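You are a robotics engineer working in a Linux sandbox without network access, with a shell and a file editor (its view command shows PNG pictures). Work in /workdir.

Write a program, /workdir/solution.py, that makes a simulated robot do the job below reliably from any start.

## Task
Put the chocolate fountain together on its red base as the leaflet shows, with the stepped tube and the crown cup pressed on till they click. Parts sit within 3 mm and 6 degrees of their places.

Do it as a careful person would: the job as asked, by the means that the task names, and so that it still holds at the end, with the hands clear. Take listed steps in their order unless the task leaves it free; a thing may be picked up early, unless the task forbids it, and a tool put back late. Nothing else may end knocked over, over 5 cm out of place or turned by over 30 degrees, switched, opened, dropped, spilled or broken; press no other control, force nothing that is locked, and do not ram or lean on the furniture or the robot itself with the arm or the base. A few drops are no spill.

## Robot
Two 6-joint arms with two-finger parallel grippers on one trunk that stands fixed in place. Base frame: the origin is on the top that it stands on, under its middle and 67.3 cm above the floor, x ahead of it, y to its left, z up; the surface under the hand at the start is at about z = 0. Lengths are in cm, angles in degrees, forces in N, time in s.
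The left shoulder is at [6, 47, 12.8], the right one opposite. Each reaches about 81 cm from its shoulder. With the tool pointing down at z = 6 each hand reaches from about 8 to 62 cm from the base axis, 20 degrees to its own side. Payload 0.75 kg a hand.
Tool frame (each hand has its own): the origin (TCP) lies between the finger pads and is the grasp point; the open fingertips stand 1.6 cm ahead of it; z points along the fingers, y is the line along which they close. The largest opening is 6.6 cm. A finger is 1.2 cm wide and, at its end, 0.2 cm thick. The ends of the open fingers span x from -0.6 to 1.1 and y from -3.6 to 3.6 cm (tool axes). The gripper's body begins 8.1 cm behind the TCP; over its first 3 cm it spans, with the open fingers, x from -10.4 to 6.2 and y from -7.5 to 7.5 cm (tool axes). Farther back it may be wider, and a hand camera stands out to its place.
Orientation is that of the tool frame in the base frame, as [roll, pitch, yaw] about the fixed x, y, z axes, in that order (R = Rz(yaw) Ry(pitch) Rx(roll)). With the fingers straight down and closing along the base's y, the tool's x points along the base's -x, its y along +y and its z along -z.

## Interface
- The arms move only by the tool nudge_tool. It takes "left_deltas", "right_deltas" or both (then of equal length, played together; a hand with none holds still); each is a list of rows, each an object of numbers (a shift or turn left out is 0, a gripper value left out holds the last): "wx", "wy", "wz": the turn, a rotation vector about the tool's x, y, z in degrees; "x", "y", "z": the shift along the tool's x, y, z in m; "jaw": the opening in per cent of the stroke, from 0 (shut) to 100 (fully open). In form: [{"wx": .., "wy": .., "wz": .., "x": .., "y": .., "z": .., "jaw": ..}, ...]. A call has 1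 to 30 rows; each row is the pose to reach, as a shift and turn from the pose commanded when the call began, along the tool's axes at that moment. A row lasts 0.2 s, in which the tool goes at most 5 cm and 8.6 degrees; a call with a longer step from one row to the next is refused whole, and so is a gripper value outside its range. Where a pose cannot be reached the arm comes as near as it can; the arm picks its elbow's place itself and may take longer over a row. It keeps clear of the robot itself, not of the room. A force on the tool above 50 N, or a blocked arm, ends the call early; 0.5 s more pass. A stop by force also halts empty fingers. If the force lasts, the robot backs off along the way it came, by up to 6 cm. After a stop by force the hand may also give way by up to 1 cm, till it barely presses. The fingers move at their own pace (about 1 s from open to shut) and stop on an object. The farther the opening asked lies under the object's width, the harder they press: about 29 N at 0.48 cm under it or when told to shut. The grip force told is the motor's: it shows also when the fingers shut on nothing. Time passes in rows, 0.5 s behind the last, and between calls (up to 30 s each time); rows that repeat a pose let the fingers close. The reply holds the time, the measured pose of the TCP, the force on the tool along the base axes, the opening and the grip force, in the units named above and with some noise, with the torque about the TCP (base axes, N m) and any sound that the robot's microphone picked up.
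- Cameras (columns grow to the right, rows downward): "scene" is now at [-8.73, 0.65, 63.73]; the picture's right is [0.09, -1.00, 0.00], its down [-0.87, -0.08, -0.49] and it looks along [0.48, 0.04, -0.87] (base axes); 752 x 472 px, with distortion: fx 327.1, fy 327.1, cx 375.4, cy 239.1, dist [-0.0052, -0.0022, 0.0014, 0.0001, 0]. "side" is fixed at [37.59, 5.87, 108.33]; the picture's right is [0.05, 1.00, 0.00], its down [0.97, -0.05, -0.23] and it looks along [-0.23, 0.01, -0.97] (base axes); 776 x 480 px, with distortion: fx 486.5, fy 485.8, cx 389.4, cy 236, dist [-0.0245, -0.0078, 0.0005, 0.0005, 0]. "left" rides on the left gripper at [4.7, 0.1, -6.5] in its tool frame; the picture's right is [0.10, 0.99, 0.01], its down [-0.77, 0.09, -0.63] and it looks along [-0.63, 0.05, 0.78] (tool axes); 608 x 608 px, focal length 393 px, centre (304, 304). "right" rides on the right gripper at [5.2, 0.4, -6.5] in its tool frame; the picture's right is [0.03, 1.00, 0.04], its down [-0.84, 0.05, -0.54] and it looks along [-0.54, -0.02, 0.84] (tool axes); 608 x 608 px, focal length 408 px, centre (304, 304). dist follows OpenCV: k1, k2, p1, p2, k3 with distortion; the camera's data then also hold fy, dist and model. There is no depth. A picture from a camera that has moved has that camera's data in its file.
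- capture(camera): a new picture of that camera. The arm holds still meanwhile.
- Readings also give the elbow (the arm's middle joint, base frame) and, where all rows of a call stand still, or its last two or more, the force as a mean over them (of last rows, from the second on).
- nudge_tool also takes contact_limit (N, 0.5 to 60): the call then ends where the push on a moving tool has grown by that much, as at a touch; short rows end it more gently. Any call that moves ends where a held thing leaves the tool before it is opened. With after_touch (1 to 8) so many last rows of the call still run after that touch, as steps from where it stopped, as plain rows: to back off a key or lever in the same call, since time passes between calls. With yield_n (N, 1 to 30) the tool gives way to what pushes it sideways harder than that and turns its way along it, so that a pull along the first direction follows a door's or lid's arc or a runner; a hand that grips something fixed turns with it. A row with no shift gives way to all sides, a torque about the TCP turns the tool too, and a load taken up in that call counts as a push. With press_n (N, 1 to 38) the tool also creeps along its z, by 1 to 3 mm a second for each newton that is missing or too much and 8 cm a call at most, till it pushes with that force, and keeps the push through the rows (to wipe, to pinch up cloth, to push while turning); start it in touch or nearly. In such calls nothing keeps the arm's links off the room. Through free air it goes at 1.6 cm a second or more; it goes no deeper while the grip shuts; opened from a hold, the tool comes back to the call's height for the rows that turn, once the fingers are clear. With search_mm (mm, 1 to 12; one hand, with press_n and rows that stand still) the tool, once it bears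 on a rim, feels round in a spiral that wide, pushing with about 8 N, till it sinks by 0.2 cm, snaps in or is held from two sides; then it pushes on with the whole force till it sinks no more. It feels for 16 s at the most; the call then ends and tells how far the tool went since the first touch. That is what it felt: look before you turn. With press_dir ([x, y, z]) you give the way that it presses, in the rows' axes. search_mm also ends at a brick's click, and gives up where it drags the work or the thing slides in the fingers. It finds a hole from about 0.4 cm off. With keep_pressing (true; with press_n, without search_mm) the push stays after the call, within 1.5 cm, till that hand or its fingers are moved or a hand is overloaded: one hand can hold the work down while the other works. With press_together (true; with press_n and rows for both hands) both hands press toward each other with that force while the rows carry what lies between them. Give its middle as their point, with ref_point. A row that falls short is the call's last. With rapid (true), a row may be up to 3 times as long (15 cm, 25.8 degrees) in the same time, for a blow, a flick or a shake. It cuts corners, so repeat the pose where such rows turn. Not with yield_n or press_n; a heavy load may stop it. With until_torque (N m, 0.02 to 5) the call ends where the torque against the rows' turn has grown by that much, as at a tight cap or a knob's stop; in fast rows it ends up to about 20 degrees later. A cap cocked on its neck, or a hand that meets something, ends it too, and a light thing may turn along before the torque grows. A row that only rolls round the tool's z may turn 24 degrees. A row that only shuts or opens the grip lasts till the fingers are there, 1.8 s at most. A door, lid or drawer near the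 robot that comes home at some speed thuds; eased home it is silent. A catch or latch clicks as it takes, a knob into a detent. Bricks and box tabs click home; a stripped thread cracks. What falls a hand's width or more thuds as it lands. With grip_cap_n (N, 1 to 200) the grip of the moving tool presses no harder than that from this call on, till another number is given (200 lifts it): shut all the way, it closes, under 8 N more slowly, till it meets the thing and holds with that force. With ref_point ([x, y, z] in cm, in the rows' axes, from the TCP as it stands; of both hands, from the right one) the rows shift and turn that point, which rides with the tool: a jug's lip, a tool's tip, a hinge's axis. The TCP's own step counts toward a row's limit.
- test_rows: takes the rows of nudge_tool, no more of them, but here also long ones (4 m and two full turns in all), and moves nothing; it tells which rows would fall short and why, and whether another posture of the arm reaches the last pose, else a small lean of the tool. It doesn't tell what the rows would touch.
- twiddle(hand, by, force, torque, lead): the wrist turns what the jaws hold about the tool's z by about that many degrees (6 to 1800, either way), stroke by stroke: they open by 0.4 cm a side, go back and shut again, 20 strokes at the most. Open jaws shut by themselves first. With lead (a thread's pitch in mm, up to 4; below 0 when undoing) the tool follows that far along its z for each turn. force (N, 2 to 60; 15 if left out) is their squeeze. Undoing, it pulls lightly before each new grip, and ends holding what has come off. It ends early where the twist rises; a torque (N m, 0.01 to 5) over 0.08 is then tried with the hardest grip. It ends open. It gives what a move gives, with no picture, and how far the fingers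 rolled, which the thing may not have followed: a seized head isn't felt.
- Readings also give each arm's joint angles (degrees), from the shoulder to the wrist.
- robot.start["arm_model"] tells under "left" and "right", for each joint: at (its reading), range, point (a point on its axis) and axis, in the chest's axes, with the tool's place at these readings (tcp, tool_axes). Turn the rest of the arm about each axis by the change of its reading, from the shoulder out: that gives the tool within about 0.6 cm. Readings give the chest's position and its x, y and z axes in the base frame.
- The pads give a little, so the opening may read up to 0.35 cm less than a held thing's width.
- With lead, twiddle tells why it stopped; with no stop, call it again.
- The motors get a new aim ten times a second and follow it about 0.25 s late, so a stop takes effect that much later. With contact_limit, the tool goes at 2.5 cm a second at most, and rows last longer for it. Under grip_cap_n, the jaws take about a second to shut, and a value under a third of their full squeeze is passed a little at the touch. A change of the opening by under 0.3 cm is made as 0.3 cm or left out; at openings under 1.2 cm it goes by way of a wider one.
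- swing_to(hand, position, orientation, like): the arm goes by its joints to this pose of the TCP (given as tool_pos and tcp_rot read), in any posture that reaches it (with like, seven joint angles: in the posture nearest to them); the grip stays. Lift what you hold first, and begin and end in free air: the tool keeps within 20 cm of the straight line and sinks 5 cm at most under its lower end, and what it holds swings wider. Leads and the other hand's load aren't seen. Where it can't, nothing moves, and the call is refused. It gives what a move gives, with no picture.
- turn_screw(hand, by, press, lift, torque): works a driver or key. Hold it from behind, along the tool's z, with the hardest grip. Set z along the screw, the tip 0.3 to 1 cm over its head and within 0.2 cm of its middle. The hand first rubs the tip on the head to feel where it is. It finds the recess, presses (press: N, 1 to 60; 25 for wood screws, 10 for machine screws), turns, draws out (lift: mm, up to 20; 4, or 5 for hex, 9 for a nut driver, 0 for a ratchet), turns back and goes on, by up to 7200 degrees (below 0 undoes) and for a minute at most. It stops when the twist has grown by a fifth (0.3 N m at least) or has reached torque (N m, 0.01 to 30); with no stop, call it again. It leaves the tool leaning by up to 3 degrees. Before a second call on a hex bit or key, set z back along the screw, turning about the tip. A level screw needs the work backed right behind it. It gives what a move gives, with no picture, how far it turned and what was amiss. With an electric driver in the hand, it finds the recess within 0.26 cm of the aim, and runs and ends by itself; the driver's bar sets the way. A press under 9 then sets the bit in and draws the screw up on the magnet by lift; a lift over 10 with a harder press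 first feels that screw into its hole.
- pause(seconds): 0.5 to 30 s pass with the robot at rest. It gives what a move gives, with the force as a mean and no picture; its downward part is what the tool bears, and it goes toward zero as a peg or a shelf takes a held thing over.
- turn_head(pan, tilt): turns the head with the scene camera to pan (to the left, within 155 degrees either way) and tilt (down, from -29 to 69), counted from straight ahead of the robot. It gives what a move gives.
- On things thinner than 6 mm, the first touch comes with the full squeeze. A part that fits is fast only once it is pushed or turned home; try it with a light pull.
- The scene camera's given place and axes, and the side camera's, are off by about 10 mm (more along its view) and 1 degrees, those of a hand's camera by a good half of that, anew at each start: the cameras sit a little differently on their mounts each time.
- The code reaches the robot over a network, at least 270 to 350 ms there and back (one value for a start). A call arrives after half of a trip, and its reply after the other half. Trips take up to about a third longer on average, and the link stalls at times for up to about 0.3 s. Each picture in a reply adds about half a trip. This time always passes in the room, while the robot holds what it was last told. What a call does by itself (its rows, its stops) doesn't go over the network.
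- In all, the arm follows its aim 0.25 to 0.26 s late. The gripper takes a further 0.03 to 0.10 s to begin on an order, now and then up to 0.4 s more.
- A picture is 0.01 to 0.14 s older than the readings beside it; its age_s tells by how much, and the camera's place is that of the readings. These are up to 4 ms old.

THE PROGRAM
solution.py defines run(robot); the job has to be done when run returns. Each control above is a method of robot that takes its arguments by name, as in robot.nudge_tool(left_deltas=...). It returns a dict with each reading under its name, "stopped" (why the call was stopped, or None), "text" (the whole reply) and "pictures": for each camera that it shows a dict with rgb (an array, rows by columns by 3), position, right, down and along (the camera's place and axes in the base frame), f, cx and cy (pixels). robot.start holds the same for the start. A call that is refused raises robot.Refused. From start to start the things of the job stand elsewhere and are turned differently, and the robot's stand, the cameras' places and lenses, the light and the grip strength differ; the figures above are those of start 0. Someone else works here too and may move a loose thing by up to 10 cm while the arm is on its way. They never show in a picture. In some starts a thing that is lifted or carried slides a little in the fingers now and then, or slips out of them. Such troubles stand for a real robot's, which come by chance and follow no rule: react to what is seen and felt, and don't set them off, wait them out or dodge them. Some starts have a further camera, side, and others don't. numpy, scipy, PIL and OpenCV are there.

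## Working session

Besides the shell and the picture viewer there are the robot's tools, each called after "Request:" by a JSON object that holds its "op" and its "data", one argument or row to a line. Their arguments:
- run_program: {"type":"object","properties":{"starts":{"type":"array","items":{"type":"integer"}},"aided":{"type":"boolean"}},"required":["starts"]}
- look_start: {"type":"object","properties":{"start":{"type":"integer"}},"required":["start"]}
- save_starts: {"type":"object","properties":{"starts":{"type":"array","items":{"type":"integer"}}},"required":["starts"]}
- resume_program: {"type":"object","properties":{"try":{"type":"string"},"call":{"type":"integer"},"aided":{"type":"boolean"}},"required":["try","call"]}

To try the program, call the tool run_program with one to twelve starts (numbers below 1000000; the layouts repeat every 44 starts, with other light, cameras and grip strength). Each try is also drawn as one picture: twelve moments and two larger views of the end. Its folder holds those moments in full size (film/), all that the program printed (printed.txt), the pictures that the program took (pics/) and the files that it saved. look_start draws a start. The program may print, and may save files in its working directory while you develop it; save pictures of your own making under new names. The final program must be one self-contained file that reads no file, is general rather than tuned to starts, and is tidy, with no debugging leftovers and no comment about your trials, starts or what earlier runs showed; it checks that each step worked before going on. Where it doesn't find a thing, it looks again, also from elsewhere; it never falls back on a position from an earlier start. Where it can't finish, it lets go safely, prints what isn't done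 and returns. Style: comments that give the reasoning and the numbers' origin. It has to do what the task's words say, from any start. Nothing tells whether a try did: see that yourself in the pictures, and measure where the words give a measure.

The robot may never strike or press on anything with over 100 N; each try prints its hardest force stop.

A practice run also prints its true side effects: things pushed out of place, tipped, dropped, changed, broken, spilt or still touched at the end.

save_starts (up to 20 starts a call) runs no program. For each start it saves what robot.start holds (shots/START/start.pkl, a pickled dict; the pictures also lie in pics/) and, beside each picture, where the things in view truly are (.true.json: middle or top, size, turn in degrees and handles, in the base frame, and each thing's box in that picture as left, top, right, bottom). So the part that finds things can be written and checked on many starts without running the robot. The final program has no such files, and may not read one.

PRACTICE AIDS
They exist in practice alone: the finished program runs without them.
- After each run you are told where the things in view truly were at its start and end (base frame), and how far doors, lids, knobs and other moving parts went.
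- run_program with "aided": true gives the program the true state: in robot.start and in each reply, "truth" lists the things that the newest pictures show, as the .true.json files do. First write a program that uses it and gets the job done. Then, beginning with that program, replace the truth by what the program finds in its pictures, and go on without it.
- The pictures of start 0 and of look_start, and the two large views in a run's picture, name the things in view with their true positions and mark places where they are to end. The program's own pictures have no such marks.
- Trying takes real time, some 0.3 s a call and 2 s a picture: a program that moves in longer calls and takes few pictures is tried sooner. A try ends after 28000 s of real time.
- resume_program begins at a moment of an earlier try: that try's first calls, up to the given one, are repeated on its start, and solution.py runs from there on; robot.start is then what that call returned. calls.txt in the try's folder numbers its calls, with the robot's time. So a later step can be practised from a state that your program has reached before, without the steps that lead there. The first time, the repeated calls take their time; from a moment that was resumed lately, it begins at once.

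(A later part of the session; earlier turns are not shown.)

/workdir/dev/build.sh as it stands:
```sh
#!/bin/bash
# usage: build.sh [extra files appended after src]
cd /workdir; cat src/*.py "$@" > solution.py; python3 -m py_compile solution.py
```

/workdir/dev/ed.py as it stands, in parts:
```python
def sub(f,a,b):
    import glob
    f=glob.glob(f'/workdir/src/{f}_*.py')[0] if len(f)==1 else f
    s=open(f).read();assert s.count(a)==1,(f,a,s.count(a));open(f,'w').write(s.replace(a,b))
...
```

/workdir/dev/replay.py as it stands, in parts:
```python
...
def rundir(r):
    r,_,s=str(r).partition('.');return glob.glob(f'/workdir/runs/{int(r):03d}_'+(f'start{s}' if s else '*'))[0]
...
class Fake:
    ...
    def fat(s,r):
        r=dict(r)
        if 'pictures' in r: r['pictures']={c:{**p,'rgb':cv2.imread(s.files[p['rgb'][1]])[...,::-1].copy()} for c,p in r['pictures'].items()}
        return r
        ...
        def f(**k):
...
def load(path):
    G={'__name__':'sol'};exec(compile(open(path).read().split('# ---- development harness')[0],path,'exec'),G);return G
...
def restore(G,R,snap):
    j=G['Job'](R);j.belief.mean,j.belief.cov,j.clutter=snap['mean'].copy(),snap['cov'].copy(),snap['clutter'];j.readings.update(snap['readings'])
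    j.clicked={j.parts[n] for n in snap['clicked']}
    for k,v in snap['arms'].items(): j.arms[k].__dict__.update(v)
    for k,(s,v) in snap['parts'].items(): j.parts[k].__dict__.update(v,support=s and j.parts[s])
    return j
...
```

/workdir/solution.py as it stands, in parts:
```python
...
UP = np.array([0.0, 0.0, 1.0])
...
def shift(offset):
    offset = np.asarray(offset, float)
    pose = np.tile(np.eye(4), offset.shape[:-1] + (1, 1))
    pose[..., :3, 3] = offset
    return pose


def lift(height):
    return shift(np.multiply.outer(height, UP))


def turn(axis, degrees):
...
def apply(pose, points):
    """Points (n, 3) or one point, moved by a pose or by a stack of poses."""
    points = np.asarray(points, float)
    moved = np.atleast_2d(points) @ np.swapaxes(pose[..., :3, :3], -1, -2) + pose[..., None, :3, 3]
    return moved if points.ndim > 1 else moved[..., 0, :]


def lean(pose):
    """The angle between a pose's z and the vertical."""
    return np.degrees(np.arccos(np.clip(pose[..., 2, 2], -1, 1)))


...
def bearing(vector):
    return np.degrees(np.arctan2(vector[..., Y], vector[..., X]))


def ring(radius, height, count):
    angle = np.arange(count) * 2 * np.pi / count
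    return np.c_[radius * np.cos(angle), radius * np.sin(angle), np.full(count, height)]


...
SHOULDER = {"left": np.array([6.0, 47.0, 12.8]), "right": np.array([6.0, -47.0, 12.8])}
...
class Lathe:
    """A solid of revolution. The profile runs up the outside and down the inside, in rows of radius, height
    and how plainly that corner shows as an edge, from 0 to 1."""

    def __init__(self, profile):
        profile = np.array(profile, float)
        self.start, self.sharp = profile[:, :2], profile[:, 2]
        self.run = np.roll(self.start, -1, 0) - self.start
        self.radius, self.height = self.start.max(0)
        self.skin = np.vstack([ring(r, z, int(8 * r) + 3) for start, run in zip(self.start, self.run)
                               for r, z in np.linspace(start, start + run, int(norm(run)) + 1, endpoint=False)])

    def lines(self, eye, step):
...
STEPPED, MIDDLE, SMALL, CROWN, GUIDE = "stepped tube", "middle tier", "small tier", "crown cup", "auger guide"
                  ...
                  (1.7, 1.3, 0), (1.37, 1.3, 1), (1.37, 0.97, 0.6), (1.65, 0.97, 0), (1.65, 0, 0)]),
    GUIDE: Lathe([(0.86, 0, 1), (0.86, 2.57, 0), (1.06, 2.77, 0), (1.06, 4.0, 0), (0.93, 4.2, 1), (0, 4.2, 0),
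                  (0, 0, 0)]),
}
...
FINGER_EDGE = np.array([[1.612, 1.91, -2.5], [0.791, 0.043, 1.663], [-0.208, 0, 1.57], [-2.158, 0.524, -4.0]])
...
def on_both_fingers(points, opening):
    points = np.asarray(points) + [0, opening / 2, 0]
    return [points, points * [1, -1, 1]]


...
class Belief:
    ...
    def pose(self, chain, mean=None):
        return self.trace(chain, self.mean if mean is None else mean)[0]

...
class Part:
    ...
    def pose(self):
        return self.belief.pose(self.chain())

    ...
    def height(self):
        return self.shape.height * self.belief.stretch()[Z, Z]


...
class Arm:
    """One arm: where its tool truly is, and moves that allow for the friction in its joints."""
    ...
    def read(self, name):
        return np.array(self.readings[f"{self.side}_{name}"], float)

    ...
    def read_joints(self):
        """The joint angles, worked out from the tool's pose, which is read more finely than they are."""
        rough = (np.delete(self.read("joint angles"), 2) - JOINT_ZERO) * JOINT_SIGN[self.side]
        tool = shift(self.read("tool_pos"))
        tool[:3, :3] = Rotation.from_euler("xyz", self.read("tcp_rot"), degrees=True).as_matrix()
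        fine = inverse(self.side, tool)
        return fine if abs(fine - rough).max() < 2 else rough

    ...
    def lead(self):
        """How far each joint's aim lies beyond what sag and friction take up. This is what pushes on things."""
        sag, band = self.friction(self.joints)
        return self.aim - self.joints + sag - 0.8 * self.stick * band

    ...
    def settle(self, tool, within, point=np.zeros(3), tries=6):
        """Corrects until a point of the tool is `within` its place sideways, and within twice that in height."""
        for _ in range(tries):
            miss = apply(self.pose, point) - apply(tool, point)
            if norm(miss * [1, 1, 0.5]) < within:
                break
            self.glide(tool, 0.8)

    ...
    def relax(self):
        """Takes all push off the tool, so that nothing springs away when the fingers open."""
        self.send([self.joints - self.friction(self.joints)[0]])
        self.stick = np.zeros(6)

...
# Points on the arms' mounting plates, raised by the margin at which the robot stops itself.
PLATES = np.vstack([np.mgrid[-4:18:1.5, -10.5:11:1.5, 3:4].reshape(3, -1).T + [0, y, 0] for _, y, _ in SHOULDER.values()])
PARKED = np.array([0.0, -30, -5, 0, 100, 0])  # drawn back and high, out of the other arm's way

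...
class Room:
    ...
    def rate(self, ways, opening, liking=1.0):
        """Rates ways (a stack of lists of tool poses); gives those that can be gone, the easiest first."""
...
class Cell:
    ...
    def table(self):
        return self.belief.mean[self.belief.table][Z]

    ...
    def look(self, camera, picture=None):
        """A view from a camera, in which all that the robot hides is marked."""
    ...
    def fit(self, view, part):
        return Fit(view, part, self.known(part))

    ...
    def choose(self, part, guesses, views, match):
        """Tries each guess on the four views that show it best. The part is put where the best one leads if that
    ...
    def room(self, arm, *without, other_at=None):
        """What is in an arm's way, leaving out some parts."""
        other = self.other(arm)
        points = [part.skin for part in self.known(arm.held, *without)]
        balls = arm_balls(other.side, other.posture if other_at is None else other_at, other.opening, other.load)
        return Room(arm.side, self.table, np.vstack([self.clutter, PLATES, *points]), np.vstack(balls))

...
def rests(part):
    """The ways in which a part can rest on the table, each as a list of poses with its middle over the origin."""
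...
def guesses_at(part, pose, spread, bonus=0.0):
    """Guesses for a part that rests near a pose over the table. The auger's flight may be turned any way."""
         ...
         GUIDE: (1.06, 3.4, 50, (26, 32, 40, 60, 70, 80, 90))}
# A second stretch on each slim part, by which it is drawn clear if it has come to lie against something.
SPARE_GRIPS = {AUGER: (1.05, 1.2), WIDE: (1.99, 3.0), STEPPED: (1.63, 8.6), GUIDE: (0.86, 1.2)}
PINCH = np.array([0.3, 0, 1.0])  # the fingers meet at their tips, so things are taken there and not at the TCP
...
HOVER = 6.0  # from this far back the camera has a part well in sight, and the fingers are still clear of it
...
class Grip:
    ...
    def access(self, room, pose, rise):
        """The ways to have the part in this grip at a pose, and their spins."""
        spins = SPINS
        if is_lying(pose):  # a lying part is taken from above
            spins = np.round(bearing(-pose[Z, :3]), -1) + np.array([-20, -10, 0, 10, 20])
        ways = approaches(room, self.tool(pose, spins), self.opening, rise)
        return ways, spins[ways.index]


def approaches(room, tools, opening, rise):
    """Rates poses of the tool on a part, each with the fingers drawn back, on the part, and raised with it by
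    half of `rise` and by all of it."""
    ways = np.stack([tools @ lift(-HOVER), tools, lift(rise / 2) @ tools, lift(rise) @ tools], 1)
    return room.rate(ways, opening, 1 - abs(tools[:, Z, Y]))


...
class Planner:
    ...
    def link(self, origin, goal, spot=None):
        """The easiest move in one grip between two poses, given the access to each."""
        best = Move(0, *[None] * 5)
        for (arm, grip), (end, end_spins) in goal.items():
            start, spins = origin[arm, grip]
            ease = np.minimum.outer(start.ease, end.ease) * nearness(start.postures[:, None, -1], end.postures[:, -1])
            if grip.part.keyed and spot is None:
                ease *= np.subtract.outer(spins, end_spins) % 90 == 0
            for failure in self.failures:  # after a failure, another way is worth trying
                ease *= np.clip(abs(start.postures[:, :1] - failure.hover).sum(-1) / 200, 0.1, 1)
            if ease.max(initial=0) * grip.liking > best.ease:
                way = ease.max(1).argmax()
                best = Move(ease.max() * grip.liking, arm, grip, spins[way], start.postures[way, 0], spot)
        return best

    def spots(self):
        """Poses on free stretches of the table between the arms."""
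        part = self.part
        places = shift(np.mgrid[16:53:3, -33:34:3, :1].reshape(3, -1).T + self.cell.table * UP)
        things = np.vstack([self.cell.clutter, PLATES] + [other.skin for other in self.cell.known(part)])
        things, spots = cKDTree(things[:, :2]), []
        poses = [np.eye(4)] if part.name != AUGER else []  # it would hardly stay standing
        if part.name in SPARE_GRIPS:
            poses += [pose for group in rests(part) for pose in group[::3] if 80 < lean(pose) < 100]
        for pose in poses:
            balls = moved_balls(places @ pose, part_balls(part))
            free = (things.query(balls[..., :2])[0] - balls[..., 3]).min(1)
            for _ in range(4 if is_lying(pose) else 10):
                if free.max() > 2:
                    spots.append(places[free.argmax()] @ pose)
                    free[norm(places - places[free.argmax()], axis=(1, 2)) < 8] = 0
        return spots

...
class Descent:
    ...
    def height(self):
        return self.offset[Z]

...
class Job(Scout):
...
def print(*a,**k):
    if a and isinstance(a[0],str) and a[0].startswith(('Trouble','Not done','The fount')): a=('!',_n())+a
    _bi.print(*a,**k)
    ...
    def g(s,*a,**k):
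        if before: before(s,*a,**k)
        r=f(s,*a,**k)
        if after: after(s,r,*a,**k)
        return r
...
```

```bash
cd /workdir && cat dev/log.py dev/harness.py dev/replay.py dev/ed.py dev/calls.py; ls dev; ls runs | tail -15
```

```text
# ---- development logging
np.set_printoptions(precision=2,suppress=True,linewidth=200)
import time as _time, builtins as _bi
_J=[None]
def _n(): return len(_J[0].robot.calls)-1
def print(*a,**k):
    if a and isinstance(a[0],str) and a[0].startswith(('Trouble','Not done','The fount')): a=('!',_n())+a
    _bi.print(*a,**k)
def _wrap(cls,name,before=None,after=None):
    f=getattr(cls,name)
    def g(s,*a,**k):
        if before: before(s,*a,**k)
        r=f(s,*a,**k)
        if after: after(s,r,*a,**k)
        return r
    setattr(cls,name,g)
_S=[];_quiet=[0]
def _flush():
    if _S: print('   #',*_S);_S.clear()
def P(*a): _flush();print(*a)
def _q(d):
    def f(*a,**k): _quiet[0]=d
    return f
def _st(d): return f"{d.offset} lean {lean(inv(d.cell.belief.pose(d.place))@d.part.pose):.1f} F {d.arm.read('wrist_force')}"
def _fit(f,r,*a):
    if f.score is not None and not _quiet[0]: _S.append(f'{f.part.name[:4] if f.part.name!=GUIDE else "guid"} {f.score:.2f}')
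def _look(s,r,c,*a):
    _flush()
    if not _quiet[0]: _S.append(f'{_n()} {c[0]}')
def _parts(s,*a):
    _quiet[0]=0;P('surveyed',_n(),'size',s.belief.mean[s.belief.size],'table',round(s.table,2),'cpu',round(_time.process_time()))
    for p in s.known(): P('   ',p.name,apply(p.pose,UP*p.height/2),round(lean(p.pose)),'tower' if p.support else '',_err(p))
_wrap(Cell,'__init__',after=lambda s,r,*a:_J.__setitem__(0,s))
_wrap(Fit,'__init__',after=_fit)
_wrap(Cell,'look',after=_look)
_wrap(Scout,'survey',_q(1),_parts)
_wrap(Survey,'find',after=lambda s,r,p,m,h:P('  find',p.name,_n(),m,p.known,np.array(r[:3]).round().tolist()) if m!=SURE or not p.known else 0)
_wrap(Scout,'find_pin',after=lambda s,r:P('pin',round(bearing(s.parts[BASE].pose[:3,X])%90)))
_wrap(Planner,'next_move',after=lambda s,m,*a:P('==',s.part.name,_n(),m.arm.side,m.grip.slope,f'ease {m.ease:.2f}',m.hover.round(),'' if m.spot is None else f'RELAY {m.spot[:3,3]}','cpu',round(_time.process_time())))
_wrap(Arm,'set_jaws',after=lambda s,r,o,**k:P(' gripped',_n(),s.opening,s.read('grasp_force')) if o==0 else 0)
_wrap(Job,'pick',after=lambda s,r,m:P(' picked',round(m.grip.width,2),s.belief.mean[m.grip.part.block]*[1,1,1,57,57,57],_err(m.grip.part)))
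_wrap(Job,'bring',after=lambda s,r,a,*x:P(' brought',_n(),a.posture.round()))
_wrap(Cell,'aim_camera',after=lambda s,r,a,room,t,*x:P(' aimed',a.side,r,a.posture.round(),(s.belief.pose(a.camera_chain())[:3,3]-t).round()))
_wrap(Descent,'observe',after=lambda d,r:P(' seen' if r else ' UNSEEN',_st(d),'hand',d.cell.belief.mean[d.part.block][:5]*[1,1,1,57,57],_err(d.part)))
_D=[None]
_wrap(Descent,'sink',lambda d,*a,**k:_D.__setitem__(0,d),lambda d,r,g,*a,**k:(_D.__setitem__(0,None),P(' sunk' if d.height<=g else ' STALL',_n(),round(g,2),_st(d))))
_wrap(Arm,'glide',after=lambda s,r,*a:P('    down',_st(_D[0])) if _D[0] and _D[0].part is s.held else 0)
_wrap(Arm,'press_home',after=lambda s,r,p:P(' pressed','RIM' if p is HEEL else '',_n(),s.heard_snap,(inv(_J[0].seat(s.held))@s.held.pose)[:3,3] if s.held else s.pose[:3,3],s.read('wrist_force'),s.opening))
_wrap(Job,'inspect',after=lambda s,r,p:P(' released',p.name,(inv(s.seat(p))@p.pose)[:3,3],f'lean {lean(p.pose):.1f}','HOME' if s.is_home(p) else 'NOT HOME',_err(p)))
_TN=dict(zip(SHAPES,['fountain base','steel basin','auger','wide tower tube','large tier','stepped tower tube','middle tier','small tier','crown cup','auger guide']))
def _err(p):
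    T=_J[0].robot.truth;t,b=T.get(_TN[p.name]),T.get('fountain base');B=_J[0].parts[BASE]
    if not(t and b and p.known): return ''
    return f" ERR {apply(p.pose,UP*p.height/2)-t['centre']-apply(B.pose,UP*B.height/2)+b['centre']} t{t['tilt']}"+(f" yaw {(bearing(p.pose[:3,X])-t['yaw']+180)%360-180:.0f} key {(t['yaw']-b['yaw']+45)%90-45:.0f}" if p.keyed else '')
_OV={};_SNAP={}
def _ov(f,r,*a):
    if f.score is not None and not _quiet[0]: _OV.setdefault(_n(),[]).append((f.part.name,f.score,f.good,f.pixels.astype(np.float32),f.belief.relative(f.part.chain(),f.view.chain,f.mean)[0],np.diag(f.belief.stretch(f.mean)),f.points.astype(np.float32),f.belief.pose(f.view.chain,f.mean)))
_wrap(Fit,'__init__',after=_ov)
def _snap(s,p,*a):
    import copy as c
    _SNAP.setdefault(_n(),c.deepcopy(dict(part=p.name,mean=s.belief.mean,cov=s.belief.cov,clutter=s.clutter,clicked=[q.name for q in s.clicked],readings={k:v for k,v in s.readings.items() if k!='pictures'},
        arms={k:dict(joints=a.joints,aim=a.aim,stick=a.stick,mount=a.mount) for k,a in s.arms.items()},
        parts={k:(q.support and q.support.name,dict(anchor=q.anchor,tail=q.tail,lean=q.lean)) for k,q in s.parts.items()})))
_wrap(Job,'locate',_snap)


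# ---- development harness: records every call for offline replay
import pickle as _pk, time as _tm, traceback as _tb
class _Rec:
    def __init__(s,robot):
        s._r=robot;s.start=robot.start;s.Refused=robot.Refused;s.calls=[('start',{},s._slim(robot.start))];s.truth={t['name']:t for t in robot.start.get('truth',[])}
    def _slim(s,r):
        r=dict(r)
        if 'pictures' in r: r['pictures']={c:{**p,'rgb':(p['rgb'].shape,int(p['rgb'].astype(np.int64).sum()))} for c,p in r['pictures'].items()}
        return r
    def __getattr__(s,n):
        def f(**k):
            try: r=getattr(s._r,n)(**k)
            except s.Refused as e:
                s.calls.append((n,k,str(e)));raise
            s.truth.update({t['name']:t for t in r.get('truth') or []})
            s.calls.append((n,k,s._slim(r)));return r
        return f
_run=run
def run(robot):
    import sys
    rec=_Rec(robot);t=_tm.time();c=_tm.process_time();out=sys.stdout;sys.stdout=open('log.txt','w')
    try: _run(rec)
    except Exception: print(_tb.format_exc());print('! CRASH',_tb.format_exc().splitlines()[-1])
    finally:
        sys.stdout.close();sys.stdout=out
        print(*[l for l in open('log.txt') if l[0]=='!'][-6:],sep='',end='')
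        _pk.dump(rec.calls,open('calls.pkl','wb'));_pk.dump((_OV,_SNAP),open('extra.pkl','wb'));print('real',round(_tm.time()-t),'cpu',round(_tm.process_time()-c))
"""replay.py RUN [calls to draw...] [-c use current solution.py] [-p print] [-r raw] [-sX scale]: replays a recorded run, draws fits to v/m.png"""
import sys,glob,pickle,os,io,contextlib,cv2,numpy as np
def rundir(r):
    r,_,s=str(r).partition('.');return glob.glob(f'/workdir/runs/{int(r):03d}_'+(f'start{s}' if s else '*'))[0]
class Done(BaseException): pass
class Fake:
    class Refused(Exception): pass
    def __init__(s,d,upto=10**9):
        s.rec=pickle.load(open(d+'/calls.pkl','rb'));s.upto=upto
        c='/tmp/sums_'+os.path.basename(d)
        if not os.path.exists(c): pickle.dump({int(cv2.imread(f).astype(np.int64).sum()):f for f in glob.glob(d+'/pics/*.png')},open(c,'wb'))
        s.files=pickle.load(open(c,'rb'));s.start=s.fat(s.rec[0][2]);s.calls=s.rec[:1]
        s.truth={t['name']:t for t in s.start.get('truth') or []}
    def fat(s,r):
        r=dict(r)
        if 'pictures' in r: r['pictures']={c:{**p,'rgb':cv2.imread(s.files[p['rgb'][1]])[...,::-1].copy()} for c,p in r['pictures'].items()}
        return r
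    def __getattr__(s,n):
        def f(**k):
            i=len(s.calls)
            if i>=len(s.rec) or i>s.upto: raise Done
            m,kk,r=s.rec[i]
            if m!=n or kk.get('camera')!=k.get('camera'): print('DIVERGED at',i,m,n,file=sys.stderr);raise Done
            s.calls.append(s.rec[i])
            if isinstance(r,str): raise s.Refused(r)
            s.truth.update({t['name']:t for t in r.get('truth') or []})
            return s.fat(r)
        return f
def load(path):
    G={'__name__':'sol'};exec(compile(open(path).read().split('# ---- development harness')[0],path,'exec'),G);return G
def sheet(ims,scale,out='/workdir/v/m.png',cols=None):
    ims=[cv2.resize(i,None,fx=scale,fy=scale,interpolation=cv2.INTER_AREA) for i in ims]
    h=max(i.shape[0] for i in ims);w=max(i.shape[1] for i in ims);cols=cols or min(len(ims),max(1,1850//w))
    M=np.zeros((-(-len(ims)//cols)*h,cols*w,3),np.uint8)
    for k,i in enumerate(ims): r,c=divmod(k,cols);M[r*h:r*h+i.shape[0],c*w:c*w+i.shape[1]]=i
    cv2.imwrite(out,M)
def restore(G,R,snap):
    j=G['Job'](R);j.belief.mean,j.belief.cov,j.clutter=snap['mean'].copy(),snap['cov'].copy(),snap['clutter'];j.readings.update(snap['readings'])
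    j.clicked={j.parts[n] for n in snap['clicked']}
    for k,v in snap['arms'].items(): j.arms[k].__dict__.update(v)
    for k,(s,v) in snap['parts'].items(): j.parts[k].__dict__.update(v,support=s and j.parts[s])
    return j
if __name__=='__main__':
    os.system('rm -f /workdir/v/m.png')
    a=sys.argv[1:];d=rundir(a[0]);want=[int(x) for x in a[1:] if x.isdigit()]
    sc=float(next((x[2:] for x in a if x.startswith('-s')),1 if len(want)<=3 else .75))
    R=Fake(d,max(want) if want else 10**9);OV,SN=pickle.load(open(d+'/extra.pkl','rb'))
    if '-c' in a:
        G=load('/workdir/solution.py');at=int(next((x[2:] for x in a if x.startswith('-f')),min(want,default=0)));at=max([k for k in SN if k<=at],default=0)
        try:
            if at:
                R.calls=R.rec[:at+1]
                for c in R.calls: R.truth.update({t['name']:t for t in isinstance(c[2],dict) and c[2].get('truth') or []})
                j=restore(G,R,SN[at]);p=j.parts[SN[at]['part']]
                if p.name=='base': j.locate(p);j.find_pin()
                for n in G['SEATS']: j.install(j.parts[n])
            else: G['run'](R)
        except Done: pass
        G['_flush']();OV=G['_OV']
    ims=[]
    for i in want:
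        if not R.rec[i][2].get('pictures'): continue
        im=next(iter(R.fat(R.rec[i][2])['pictures'].values()))['rgb'][...,::-1].copy();lab=str(i);best={}
        for o in OV.get(i,[]):
            if o[0] not in best or o[1]>best[o[0]][1]+.03: best[o[0]]=o
        for n,s,good,px,*_ in best.values() if '-r' not in a else ():
            for u in px: cv2.circle(im,tuple((u*16).round().astype(int).tolist()),12,(0,255,0) if good else (0,0,255),-1,cv2.LINE_AA,4)
            lab+=f' {n[:4]} {s:.2f}'
        cv2.putText(im,lab,(4,20),0,.6,(0,0,0),4);cv2.putText(im,lab,(4,20),0,.6,(0,255,255),2);ims.append(im)
    if ims: sheet(ims,sc)
def sub(f,a,b):
    import glob
    f=glob.glob(f'/workdir/src/{f}_*.py')[0] if len(f)==1 else f
    s=open(f).read();assert s.count(a)==1,(f,a,s.count(a));open(f,'w').write(s.replace(a,b))
def between(f,a,b,new):
    import glob
    f=glob.glob(f'/workdir/src/{f}_*.py')[0] if len(f)==1 else f
    s=open(f).read();assert s.count(a)==1,(f,a,s.count(a));i=s.index(a);k=s.index(b,i) if b else len(s);open(f,'w').write(s[:i]+new+s[k:])
"""calls.py RUN.START a b [-t]"""
import sys,pickle,numpy as np
from replay import rundir
c=pickle.load(open(rundir(sys.argv[1])+'/calls.pkl','rb'))
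for i in range(int(sys.argv[2]),min(int(sys.argv[3])+1,len(c))):
    n,k,r=c[i]
    if n=='nudge_tool':
        s='left' if 'left_deltas' in k else 'right';rows=k[s+'_deltas']
        if isinstance(r,str): print(i,s,'REFUSED',r);continue
        q=(np.delete(r[s+'_joint angles'],2)-[0,0,90,0,0,0])*([-1,1,1,-1,1,-1] if s=='left' else 1)
        print(i,s[0],len(rows),r['clock'],q.round(1).tolist(),r[s+'_tool_pos'],r[s+'_wrist_force'],r[s+'_opening'],r['stopped'] or '',r.get('heard',''),{a:b for a,b in k.items() if 'deltas' not in a} or '',{a:b for a,b in r.items() if a not in c[0][2] and 'mean force' not in a and 'allow' not in a and a not in('heard','truth')} or '')
        if '-t' in sys.argv: print(r['text'][:300])
    else: print(i,n,k)
aid.py
aug.py
build.sh
cal.py
calls.py
common.py
crops.py
data.py
drift.py
dry.py
ed.py
err.py
err2.py
ex1.py
ex2.py
ex3.py
exlib.py
feas.py
final.py
fingers.py
harness.py
kin.py
kin0.py
lag.py
load.py
log.py
mont.py
mounts.pkl
old_job.py
par.sh
poses.pkl
prof.py
refit.py
rel.py
replay.py
rim.py
run0.py
run1.py
run2.py
shapefit.py
slips.py
stats.py
stiff.py
stiff2.py
t1.py
t10.py
t11.py
t12.py
t13.py
t14.py
t15.py
t2.py
t3.py
t4.py
t5.py
t6.py
t7.py
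t8.py
t9.py
vis0.py
why.py
x1.py
021_start2
021_start28
021_start35
021_start7
021_start8
022_start1
022_start11
022_start25
022_start3
022_start38
022_start4
022_start42
022_start43
022_start46
022_start9
```

```bash
cd /workdir/dev && python3 calls.py 22.43 796 812 | cut -c1-200; echo; python3 calls.py 22.43 924 934 | cut -c1-200; grep -n -E "^(!|==| gripped|surveyed)" ../runs/022_start43/log.txt | tail -42 | cut -c1-170
```

```text
796 l 30 1436.1 [-35.0, -1.0, 33.5, -30.4, 68.1, -10.1] [23.93, 23.06, 9.29] [-0.2, -0.2, 1.0] 4.1    
797 l 2 1437.4 [-34.1, 2.3, 35.8, -31.1, 63.6, -9.2] [24.25, 23.48, 6.47] [0.3, -0.7, 1.7] 4.1    
798 capture {'camera': 'left'}
799 l 4 1439.9 [-36.1, 6.6, 38.7, -34.7, 58.5, -7.5] [22.84, 22.76, 3.33] [0.8, 0.5, 1.8] 4.1    
800 capture {'camera': 'left'}
801 l 3 1441.9 [-38.1, 9.3, 40.5, -37.0, 54.8, -6.3] [21.71, 22.26, 1.33] [2.0, 3.2, 9.7] 4.1    
802 l 1 1443.0 [-37.9, 9.6, 40.2, -37.1, 55.2, -6.4] [21.73, 22.25, 1.31] [-2.5, 9.5, 19.4] 4.11    
803 l 1 1444.0 [-37.7, 9.6, 40.4, -37.5, 55.1, -6.4] [21.76, 22.25, 1.3] [-1.0, 12.4, 31.2] 4.11    
804 l 1 1445.0 [-37.8, 9.5, 40.4, -37.4, 54.9, -6.7] [21.76, 22.24, 1.29] [-4.3, 17.3, 36.5] 4.11    
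805 l 1 1446.5 [-37.9, 9.4, 40.3, -37.0, 55.0, -7.2] [21.76, 22.26, 1.33] [-0.6, 0.4, 0.8] 4.08 stopped in row 1 (left hand): the force on the tool passed its limit at 51 N (the readings are from afte
806 l 1 1447.5 [-37.9, 9.4, 40.3, -37.0, 55.0, -7.2] [21.76, 22.26, 1.33] [-1.0, 1.1, 2.6] 4.08    {'stops so far': '1, the hardest at 51 N'}
807 l 7 1449.7 [-33.0, 4.0, 34.9, -31.9, 66.3, -10.6] [24.15, 23.73, 6.35] [0.0, -1.3, -1.9] 4.1    {'stops so far': '1, the hardest at 51 N'}
808 l 1 1455.5 [-32.9, 4.0, 34.7, -31.9, 66.6, -10.6] [24.17, 23.73, 6.45] [0.4, 0.3, -2.8] 3.69    {'stops so far': '1, the hardest at 51 N'}
809 l 28 1462.0 [-93.7, -10.4, 52.9, 38.6, 51.7, -116.6] [14.24, 23.03, 5.68] [-0.3, -3.5, -0.8] 3.69    {'stops so far': '1, the hardest at 51 N'}
810 capture {'camera': 'left'}
811 l 30 1469.6 [-11.4, -27.6, 2.5, 2.0, 92.0, -16.9] [32.02, 42.47, 36.5] [0.8, 0.3, -1.3] 3.69    {'stops so far': '1, the hardest at 51 N'}
812 l 5 1471.5 [1.1, -30.7, -4.6, -3.4, 97.8, -1.9] [29.53, 46.28, 41.25] [0.3, -0.4, -1.7] 3.69    {'stops so far': '1, the hardest at 51 N'}

924 capture {'camera': 'left'}
925 l 4 1747.4 [-66.1, -5.3, 46.4, 3.0, 43.4, -60.7] [17.9, 22.0, 3.64] [-0.3, -0.5, 2.0] 3.76    {'stops so far': '1, the hardest at 51 N'}
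926 capture {'camera': 'left'}
927 l 3 1749.4 [-64.9, -0.5, 47.2, 3.1, 37.9, -57.5] [18.51, 21.8, 1.13] [0.6, -0.9, 1.4] 3.76    {'stops so far': '1, the hardest at 51 N'}
928 l 1 1750.6 [-65.0, -0.5, 47.7, 2.8, 37.3, -57.9] [18.41, 21.88, 0.94] [1.2, -2.4, -0.5] 3.76    {'stops so far': '1, the hardest at 51 N'}
929 capture {'camera': 'left'}
930 l 1 1752.5 [-65.0, -0.6, 47.8, 3.0, 37.2, -57.7] [18.39, 21.91, 0.94] [1.8, -1.7, 0.1] 2.28    {'stops so far': '1, the hardest at 51 N'}
931 l 1 1753.7 [-65.1, -0.6, 47.8, 3.0, 37.3, -57.9] [18.37, 21.93, 0.95] [0.6, -1.8, -2.2] 3.67    {'stops so far': '1, the hardest at 51 N'}
932 l 7 1756.0 [-65.8, -9.8, 43.3, 1.8, 51.1, -56.4] [17.77, 21.99, 6.93] [1.4, -0.1, -2.0] 3.67    {'stops so far': '1, the hardest at 51 N'}
933 l 26 1762.0 [0.2, -30.1, -4.9, -2.4, 97.6, -2.9] [29.88, 46.24, 41.26] [0.1, -0.9, -1.5] 3.67    {'stops so far': '1, the hardest at 51 N'}
934 l 1 1763.5 [0.3, -30.1, -5.0, -2.4, 97.8, -2.8] [29.81, 46.27, 41.29] [0.1, 0.6, -1.9] 6.58    {'stops so far': '1, the hardest at 51 N'}
252: gripped 378 2.84 28.0
271:== stepped tube 398 left 5 ease 0.59 [-66.   5.  24.  -8.  65. -63.]  cpu 100
275: gripped 411 3.13 28.0
342:== middle tier 485 left 36 ease 0.54 [-78.  44. -19.  62.  35. -81.]  cpu 104
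346: gripped 495 3.93 27.6
408:== small tier 557 left 40 ease 0.74 [ -91.   23.   15.   68.   46. -109.]  cpu 108
412: gripped 566 3.52 28.1
413:! 568 Trouble: the small tier has left the fingers.
415:surveyed 614 size [0.9  0.88] table -0.7 cpu 120
426:== small tier 614 left 40 ease 0.75 [ -92.   28.    8.   62.   55. -110.]  cpu 120
430: gripped 623 3.57 27.8
470:== crown cup 660 left 60 ease 0.68 [  11.    7.   28.   23.   77. -139.]  cpu 123
474: gripped 672 4.51 27.7
517:== auger guide 732 left 50 ease 0.63 [ -57.   -6.   48.   32.   77. -143.]  cpu 128
521: gripped 741 1.84 28.0
525:! 745 Trouble: the auger guide has left the fingers.
526:surveyed 790 size [0.9  0.88] table -0.71 cpu 136
537:== auger guide 790 left 50 ease 0.48 [-108.   -2.   53.   50.   63.   43.]  cpu 136
539:== auger guide 794 left 26 ease 0.13 [-35.   2.  36. -29.  66.  -7.]  cpu 140
541:! 805 Trouble: the left arm stopped short: stopped in row 1 (left hand): the force on the tool passed its limit at 51 N (the readings are from after the stop); the co
543:== auger guide 807 left -30 ease 0.10 [ -95.  -11.   53.   41.   55. -114.] RELAY [14.48 -1.48  0.07] cpu 144
544:! 810 Trouble: the auger guide is not where it was.
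546:surveyed 854 size [0.9  0.88] table -0.71 cpu 152
557:== auger guide 854 left 50 ease 0.46 [-107.   -2.   53.   50.   62.   44.]  cpu 152
559:== auger guide 858 left -30 ease 0.10 [ -97.   -9.   53.   44.   55. -119.] RELAY [14.48 -1.48  0.07] cpu 155
563: gripped 870 1.85 28.1
564:! 870 Trouble: the fingers closed to 1.85 cm, which does not fit the auger guide.
565:surveyed 916 size [0.9  0.88] table -0.71 cpu 164
576:== auger guide 916 left 50 ease 0.53 [-109.   -5.   57.   54.   60.   45.]  cpu 164
578:== auger guide 920 left 0 ease 0.05 [-68. -10.  43.   5.  54. -58.] RELAY [13.86 -3.    0.07] cpu 168
582: gripped 930 2.28 27.6
583:! 930 Trouble: the fingers closed to 2.28 cm, which does not fit the auger guide.
584:surveyed 975 size [0.9  0.88] table -0.72 cpu 176
595:== auger guide 975 left 50 ease 0.56 [-109.   -6.   58.   54.   59.   46.]  cpu 176
597:== auger guide 979 left -30 ease 0.02 [ -98.  -20.   66.   56.   44. -127.] RELAY [14.48 -1.48  0.06] cpu 180
600:! 1000 Trouble: the left arm stopped short: stopped in row 1 (left hand): the force on the tool passed its limit at 66 N (the readings are from after the stop); the c
602:== auger guide 1002 left 0 ease 0.02 [-73.   7.  26.  16.  73. -71.] RELAY [13.86 -3.    0.06] cpu 184
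604:== auger guide 1005 left 0 ease 0.02 [-58. -18.  51.  -7.  46. -28.] RELAY [14.48 -1.48  0.06] cpu 188
608: gripped 1025 2.3 27.7
609:! 1025 Trouble: the fingers closed to 2.3 cm, which does not fit the auger guide.
610:! 1027 Trouble: the auger guide does not get home.
611:! 1028 Not done: auger guide.
```

```bash
cd /workdir/dev && cat > frc.py <<'E'
# force readings and leads inside Arm.settle, by replay
import sys,pickle,numpy as np,io,contextlib
from replay import *
for r in sys.argv[1:]:
    d=rundir(r);R=Fake(d);G=load('/workdir/solution.py');A=G['Arm'];f=A.settle;g=A.glide;S=[None];out=[]
    def settle(s,*a,**k):
        S[0]=[s.read('wrist_force')]
        try: f(s,*a,**k)
        finally:
            F=np.array(S[0]);out.append((len(R.calls),np.linalg.norm(F,axis=1).max(),np.linalg.norm(F-F[0],axis=1).max(),*abs(s.lead())));S[0]=None
    def glide(s,*a,**k):
        g(s,*a,**k)
        if S[0] is not None: S[0].append(s.read('wrist_force'))
    A.settle,A.glide=settle,glide
    try:
        with contextlib.redirect_stdout(io.StringIO()): G['run'](R)
    except Done: pass
    o=np.array(out);print(r,len(o),'pct',np.percentile(o[:,1:],[50,90,99],axis=0).round(1).tolist());print(o[np.argsort(-o[:,1])[:4]].round(1))
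E
(python3 frc.py 22.43 22.4 > /tmp/a.txt 2>&1 &  python3 frc.py 22.42 22.25 > /tmp/b.txt 2>&1; wait); cat /tmp/a.txt /tmp/b.txt
```

```text
DIVERGED at 816 capture nudge_tool
DIVERGED at 816 capture nudge_tool
DIVERGED at 662 nudge_tool capture
DIVERGED at 663 capture nudge_tool
22.43 69 pct [[3.5, 0.8, 0.1, 0.2, 0.2, 0.2, 0.3, 0.2], [6.1, 8.2, 0.3, 0.4, 0.5, 0.5, 0.4, 0.4], [19.8, 18.6, 83.0, 11.7, 64.7, 47.0, 42.1, 162.8]]
[[806.   40.6  30.9   0.    0.7   0.5   0.    0.1   0. ]
 [161.   10.    8.5   0.    0.7   0.8   0.3   0.4   0.3]
 [145.    9.7  12.8   0.    0.3   0.2   0.4   0.    0.1]
 [153.    9.3  10.8   0.1   0.3   0.2   0.1   0.3   0.4]]
22.4 62 pct [[4.6, 1.9, 0.1, 0.2, 0.2, 0.2, 0.1, 0.2], [7.4, 9.6, 0.2, 0.5, 0.4, 0.5, 0.4, 0.4], [8.6, 14.8, 0.6, 2.9, 6.9, 4.0, 4.9, 5.2]]
[[ 91.    9.    7.4   0.1   0.6   0.1   0.2   0.1   0.1]
 [508.    8.4  14.9   0.    0.4   0.2   0.2   0.2   0.2]
 [655.    8.1   8.5   0.7   2.6   6.2   3.7   4.4   4.7]
 [305.    8.    0.    0.2   0.4   0.3   0.3   0.1   0.1]]
22.42 66 pct [[4.2, 4.1, 0.1, 0.2, 0.2, 0.2, 0.2, 0.2], [6.3, 10.6, 0.2, 0.4, 0.4, 0.6, 0.4, 0.4], [7.4, 12.5, 0.4, 0.5, 0.6, 0.8, 0.5, 0.7]]
[[495.    7.7  14.3   0.1   0.5   0.5   0.3   0.    0.1]
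 [524.    7.2   6.6   0.1   0.    0.2   0.4   0.1   0.3]
 [156.    6.8  11.4   0.    0.1   0.1   0.2   0.3   0.2]
 [246.    6.6  10.6   0.    0.1   0.5   0.2   0.2   0.6]]
22.25 64 pct [[4.6, 0.9, 0.1, 0.2, 0.2, 0.2, 0.2, 0.2], [6.7, 8.8, 0.2, 0.3, 0.4, 0.5, 0.4, 0.5], [8.8, 15.1, 0.4, 0.4, 0.8, 0.6, 0.6, 0.6]]
[[141.    9.3  15.6   0.    0.    0.    0.5   0.2   0.3]
 [149.    8.6  14.8   0.1   0.    0.4   0.1   0.1   0.1]
 [131.    7.5   0.8   0.1   0.4   0.8   0.2   0.3   0.3]
 [492.    7.5   0.    0.1   0.1   0.2   0.5   0.1   0.5]]
```

```bash
cd /workdir/dev && python3 calls.py 22.43 984 1002 | cut -c1-160; python3 calls.py 22.42 655 700 | grep -n -i -B2 -A1 "body" | cut -c1-260
```

```text
984 l 5 1890.7 [-90.0, -10.2, 65.3, 65.4, 34.3, -140.4] [16.26, 23.66, 2.61] [-0.5, 0.9, 0.8] 3.67    {'stops so far': '1, the hardest at 51 N'}
985 capture {'camera': 'left'}
986 l 3 1892.8 [-86.2, -4.0, 65.2, 75.1, 31.7, -150.1] [17.72, 23.56, 0.69] [-3.7, 5.9, 7.1] 3.72    {'stops so far': '1, the hardest at 51 N'}
987 l 1 1893.9 [-86.3, -3.8, 64.6, 73.5, 32.0, -148.0] [17.71, 23.51, 0.67] [-3.0, 6.0, 6.9] 3.72    {'stops so far': '1, the hardest at 51 N'}
988 l 1 1895.0 [-86.4, -3.7, 64.6, 73.6, 32.1, -148.4] [17.69, 23.49, 0.66] [-5.2, 10.1, 15.9] 3.81    {'stops so far': '1, the hardest at 51 N'}
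989 l 1 1896.1 [-86.5, -3.8, 64.9, 74.5, 32.1, -150.1] [17.71, 23.51, 0.69] [-0.4, 7.2, 10.6] 3.81    {'stops so far': '1, the hardest at 51 N'}
990 l 1 1897.2 [-87.2, -3.8, 64.2, 72.9, 31.5, -149.4] [17.16, 22.96, 0.75] [0.3, 1.7, 0.2] 3.69    {'stops so far': '1, the hardest at 51 N'}
991 l 1 1898.3 [-87.3, -3.6, 64.6, 75.1, 31.5, -150.2] [17.26, 23.0, 0.69] [-7.7, 2.2, 12.2] 3.66    {'stops so far': '1, the hardest at 51 N'}
992 l 1 1899.3 [-87.3, -3.7, 64.7, 75.0, 31.8, -150.4] [17.31, 23.12, 0.69] [-3.8, -4.4, 1.4] 3.6    {'stops so far': '1, the hardest at 51 N'}
993 capture {'camera': 'left'}
994 l 1 1900.9 [-86.5, -3.8, 64.4, 72.4, 32.2, -148.5] [17.65, 23.47, 0.73] [-3.3, 0.3, 1.1] 3.66    {'stops so far': '1, the hardest at 51 N'}
995 l 1 1902.0 [-86.2, -3.8, 64.3, 72.2, 32.0, -147.2] [17.69, 23.47, 0.7] [-6.4, 7.3, 11.0] 3.72    {'stops so far': '1, the hardest at 51 N'}
996 l 1 1903.1 [-86.3, -3.8, 64.5, 72.9, 31.9, -147.9] [17.67, 23.49, 0.7] [-8.1, 4.9, 16.3] 3.72    {'stops so far': '1, the hardest at 51 N'}
997 l 1 1904.2 [-86.3, -3.9, 64.6, 73.4, 31.8, -148.4] [17.68, 23.45, 0.7] [-15.1, 18.2, 25.0] 3.86    {'stops so far': '1, the hardest at 51 N'}
998 l 1 1905.2 [-86.3, -3.8, 64.5, 73.2, 32.0, -148.4] [17.69, 23.45, 0.7] [-8.3, 17.7, 20.6] 3.84    {'stops so far': '1, the hardest at 51 N'}
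999 l 1 1906.2 [-86.3, -3.7, 64.4, 73.0, 32.0, -149.0] [17.67, 23.42, 0.71] [-13.6, 21.3, 26.6] 3.94    {'stops so far': '1, the hardest at 51 N'}
1000 l 1 1907.6 [-86.5, -3.5, 64.4, 72.7, 32.3, -148.8] [17.63, 23.55, 0.61] [-0.2, -4.0, 0.9] 2.81 stopped in row 1 (left hand): the force on the tool passed i
1001 l 1 1908.8 [-86.8, -3.6, 64.3, 72.2, 32.6, -148.2] [17.62, 23.53, 0.69] [-0.8, -3.5, 2.1] 3.64    {'stops so far': '2, the hardest at 66 N'}
1002 l 6 1910.9 [-97.2, -17.1, 64.2, 52.1, 45.1, -133.7] [14.54, 25.21, 5.03] [0.9, -1.2, -2.1] 3.71    {'stops so far': '2, the hardest at 66 N'}
```

```bash
cd /workdir/dev && python3 - <<'E'
from ed import *
sub('b','''    and how plainly that corner shows as an edge, from 0 to 1."""

    def __init__(self, profile):''','''    and how plainly that corner shows as an edge, from 0 to 1. `lugs` are further points on which it may rest."""

    def __init__(self, profile, *lugs):''')
sub('b','''        self.skin = np.vstack([ring(r, z, int(8 * r) + 3) for start, run in zip(self.start, self.run)
                               for r, z in np.linspace(start, start + run, int(norm(run)) + 1, endpoint=False)])
''','''        rings = [ring(r, z, int(8 * r) + 3) for start, run in zip(self.start, self.run)
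                 for r, z in np.linspace(start, start + run, int(norm(run)) + 1, endpoint=False)]
        self.skin = np.vstack([*rings, *lugs])
''')
sub('b','''(0.93, 4.2, 1), (0, 4.2, 0),
                  (0, 0, 0)]),''','''(0.93, 4.2, 1), (0, 4.2, 0),
                  (0, 0, 0)], ring(1.28, 1.1, 12)),''')
sub('e','''        """Corrects until a point of the tool is `within` its place sideways, and within twice that in height."""
        for _ in range(tries):
            miss''','''        """Corrects until a point of the tool is `within` its place sideways, and within twice that in height."""
        for _ in range(tries):
            if norm(self.read("wrist_force")) > 15:  # more than friction shows as, so the hand bears on something
                self.relax()
                break
            miss''')
sub('i','''            spins = np.round(bearing(-pose[Z, :3]), -1) + np.array([-20, -10, 0, 10, 20])''','''            spins = bearing(-pose[Z, :3]) + np.array([-20, -10, 0, 10, 20])''')
sub('i','''    half of `rise` and by all of it."""
    ways = np.stack([tools @ lift(-HOVER), tools, lift(rise / 2) @ tools, lift(rise) @ tools], 1)
    return room.rate(ways, opening, 1 - abs(tools[:, Z, Y]))''','''    half of `rise` and by all of it. The fingers should close level, and their tips stay off the table."""
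    ways = np.stack([tools @ lift(-HOVER), tools, lift(rise / 2) @ tools, lift(rise) @ tools], 1)
    tips = apply(tools, np.vstack(on_both_fingers(FINGER_EDGE, opening)))[..., Z].min(-1) - room.table
    return room.rate(ways, opening, (1 - abs(tools[:, Z, Y])) * np.clip(0.5 + 3 * tips, 0, 1))''')
sub('i','''np.subtract.outer(spins, end_spins) % 90 == 0''','''np.subtract.outer(spins, end_spins).round(-1) % 90 == 0''')
sub('i','''STEPPED: (1.63, 8.6), GUIDE: (0.86, 1.2)}''','''STEPPED: (1.63, 8.6)}''')
sub('i','''# A second stretch on each slim part''','''# A second stretch on each long part''')
sub('i','''        if part.name in SPARE_GRIPS:
            poses +=''','''        if part.height > 2 * part.radius:
            poses +=''')
sub('f','''PLATES = np.vstack([np.mgrid[-4:18:1.5, -10.5:11:1.5, 3:4].reshape(3, -1).T + [0, y, 0] for _, y, _ in SHOULDER.values()])''',
'''PLATES = np.vstack([np.mgrid[-4:18:1.5, -10.5:11:1.5, 3:4].reshape(3, -1).T + [0, y, 0]
                    for _, y, _ in SHOULDER.values()])''')
E
cd .. && dev/build.sh dev/log.py dev/harness.py && cd dev && cat > ends.py <<'E'
# re-judges a lying part's ends in recorded hover views
import sys,pickle,numpy as np
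from replay import *
d=rundir(sys.argv[1]);R=Fake(d);OV,SN=pickle.load(open(d+'/extra.pkl','rb'));G=load('/workdir/solution.py');globals().update({k:v for k,v in G.items() if k[0]!='_' and k not in('print','R')})
for n in map(int,sys.argv[2:]):
    at=max(k for k in SN if k<=n);j=restore(G,R,SN[at]);p=j.parts[SN[at]['part']]
    for c in R.rec[:n]:
        if c[0]=='nudge_tool': j.readings.update(c[2])
    for a in j.arms.values(): a.joints=a.read_joints()
    cam=R.rec[n][1]['camera'];v=j.look(cam,R.fat(R.rec[n][2])['pictures'][cam])
    o=max((o for o in OV[n] if o[0]==p.name),key=lambda o:o[1]);pose=o[7]@o[4];mid=apply(pose,UP*p.height/2)
    rest=[g[0] for g in rests(p) if 80<lean(g[0])<100];res=[]
    for r in rest:
        for flip in (0,180):
            m,c=j.belief.mean.copy(),j.belief.cov.copy();h=bearing(pose[:3,Z])+flip
            j.choose(p,guesses_at(p,shift(mid*[1,1,0])@turn(Z,h)@r,.7),[v],0)
            res.append((round(lean(r)),round(h%360),round(j.fit(v,p).score,2)));j.belief.mean,j.belief.cov=m,c
    print(n,sorted(res))
E
python3 ends.py 22.43 794 798 810 858 861 920 924 979 983 1005
```

```text
794 [(94, 173, 0.46), (94, 353, 0.63)]
   # 0 l guid 0.63 guid 0.63 guid 0.46 guid 0.46
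798 [(94, 173, 0.56), (94, 353, 0.8)]
   # 0 l guid 0.80 guid 0.80 guid 0.56 guid 0.56
810 [(94, 172, 0.42), (94, 352, 0.45)]
   # 0 l guid 0.45 guid 0.45 guid 0.39 guid 0.42
858 [(94, 173, 0.47), (94, 353, 0.64)]
   # 0 l guid 0.64 guid 0.64 guid 0.44 guid 0.47
861 [(94, 168, 0.43), (94, 348, 0.5)]
   # 0 l guid 0.51 guid 0.50 guid 0.41 guid 0.43
920 [(94, 167, 0.51), (94, 347, 0.65)]
   # 0 l guid 0.66 guid 0.65 guid 0.50 guid 0.51
924 [(94, 168, 0.39), (94, 348, 0.6)]
   # 0 l guid 0.59 guid 0.60 guid 0.39 guid 0.39
979 [(94, 165, 0.36), (94, 345, 0.6)]
   # 0 l guid 0.60 guid 0.60 guid 0.36 guid 0.36
983 [(94, 168, 0.46), (94, 348, 0.47)]
   # 0 l guid 0.48 guid 0.47 guid 0.47 guid 0.46
1005 [(94, 155, 0.52), (94, 335, 0.82)]
```

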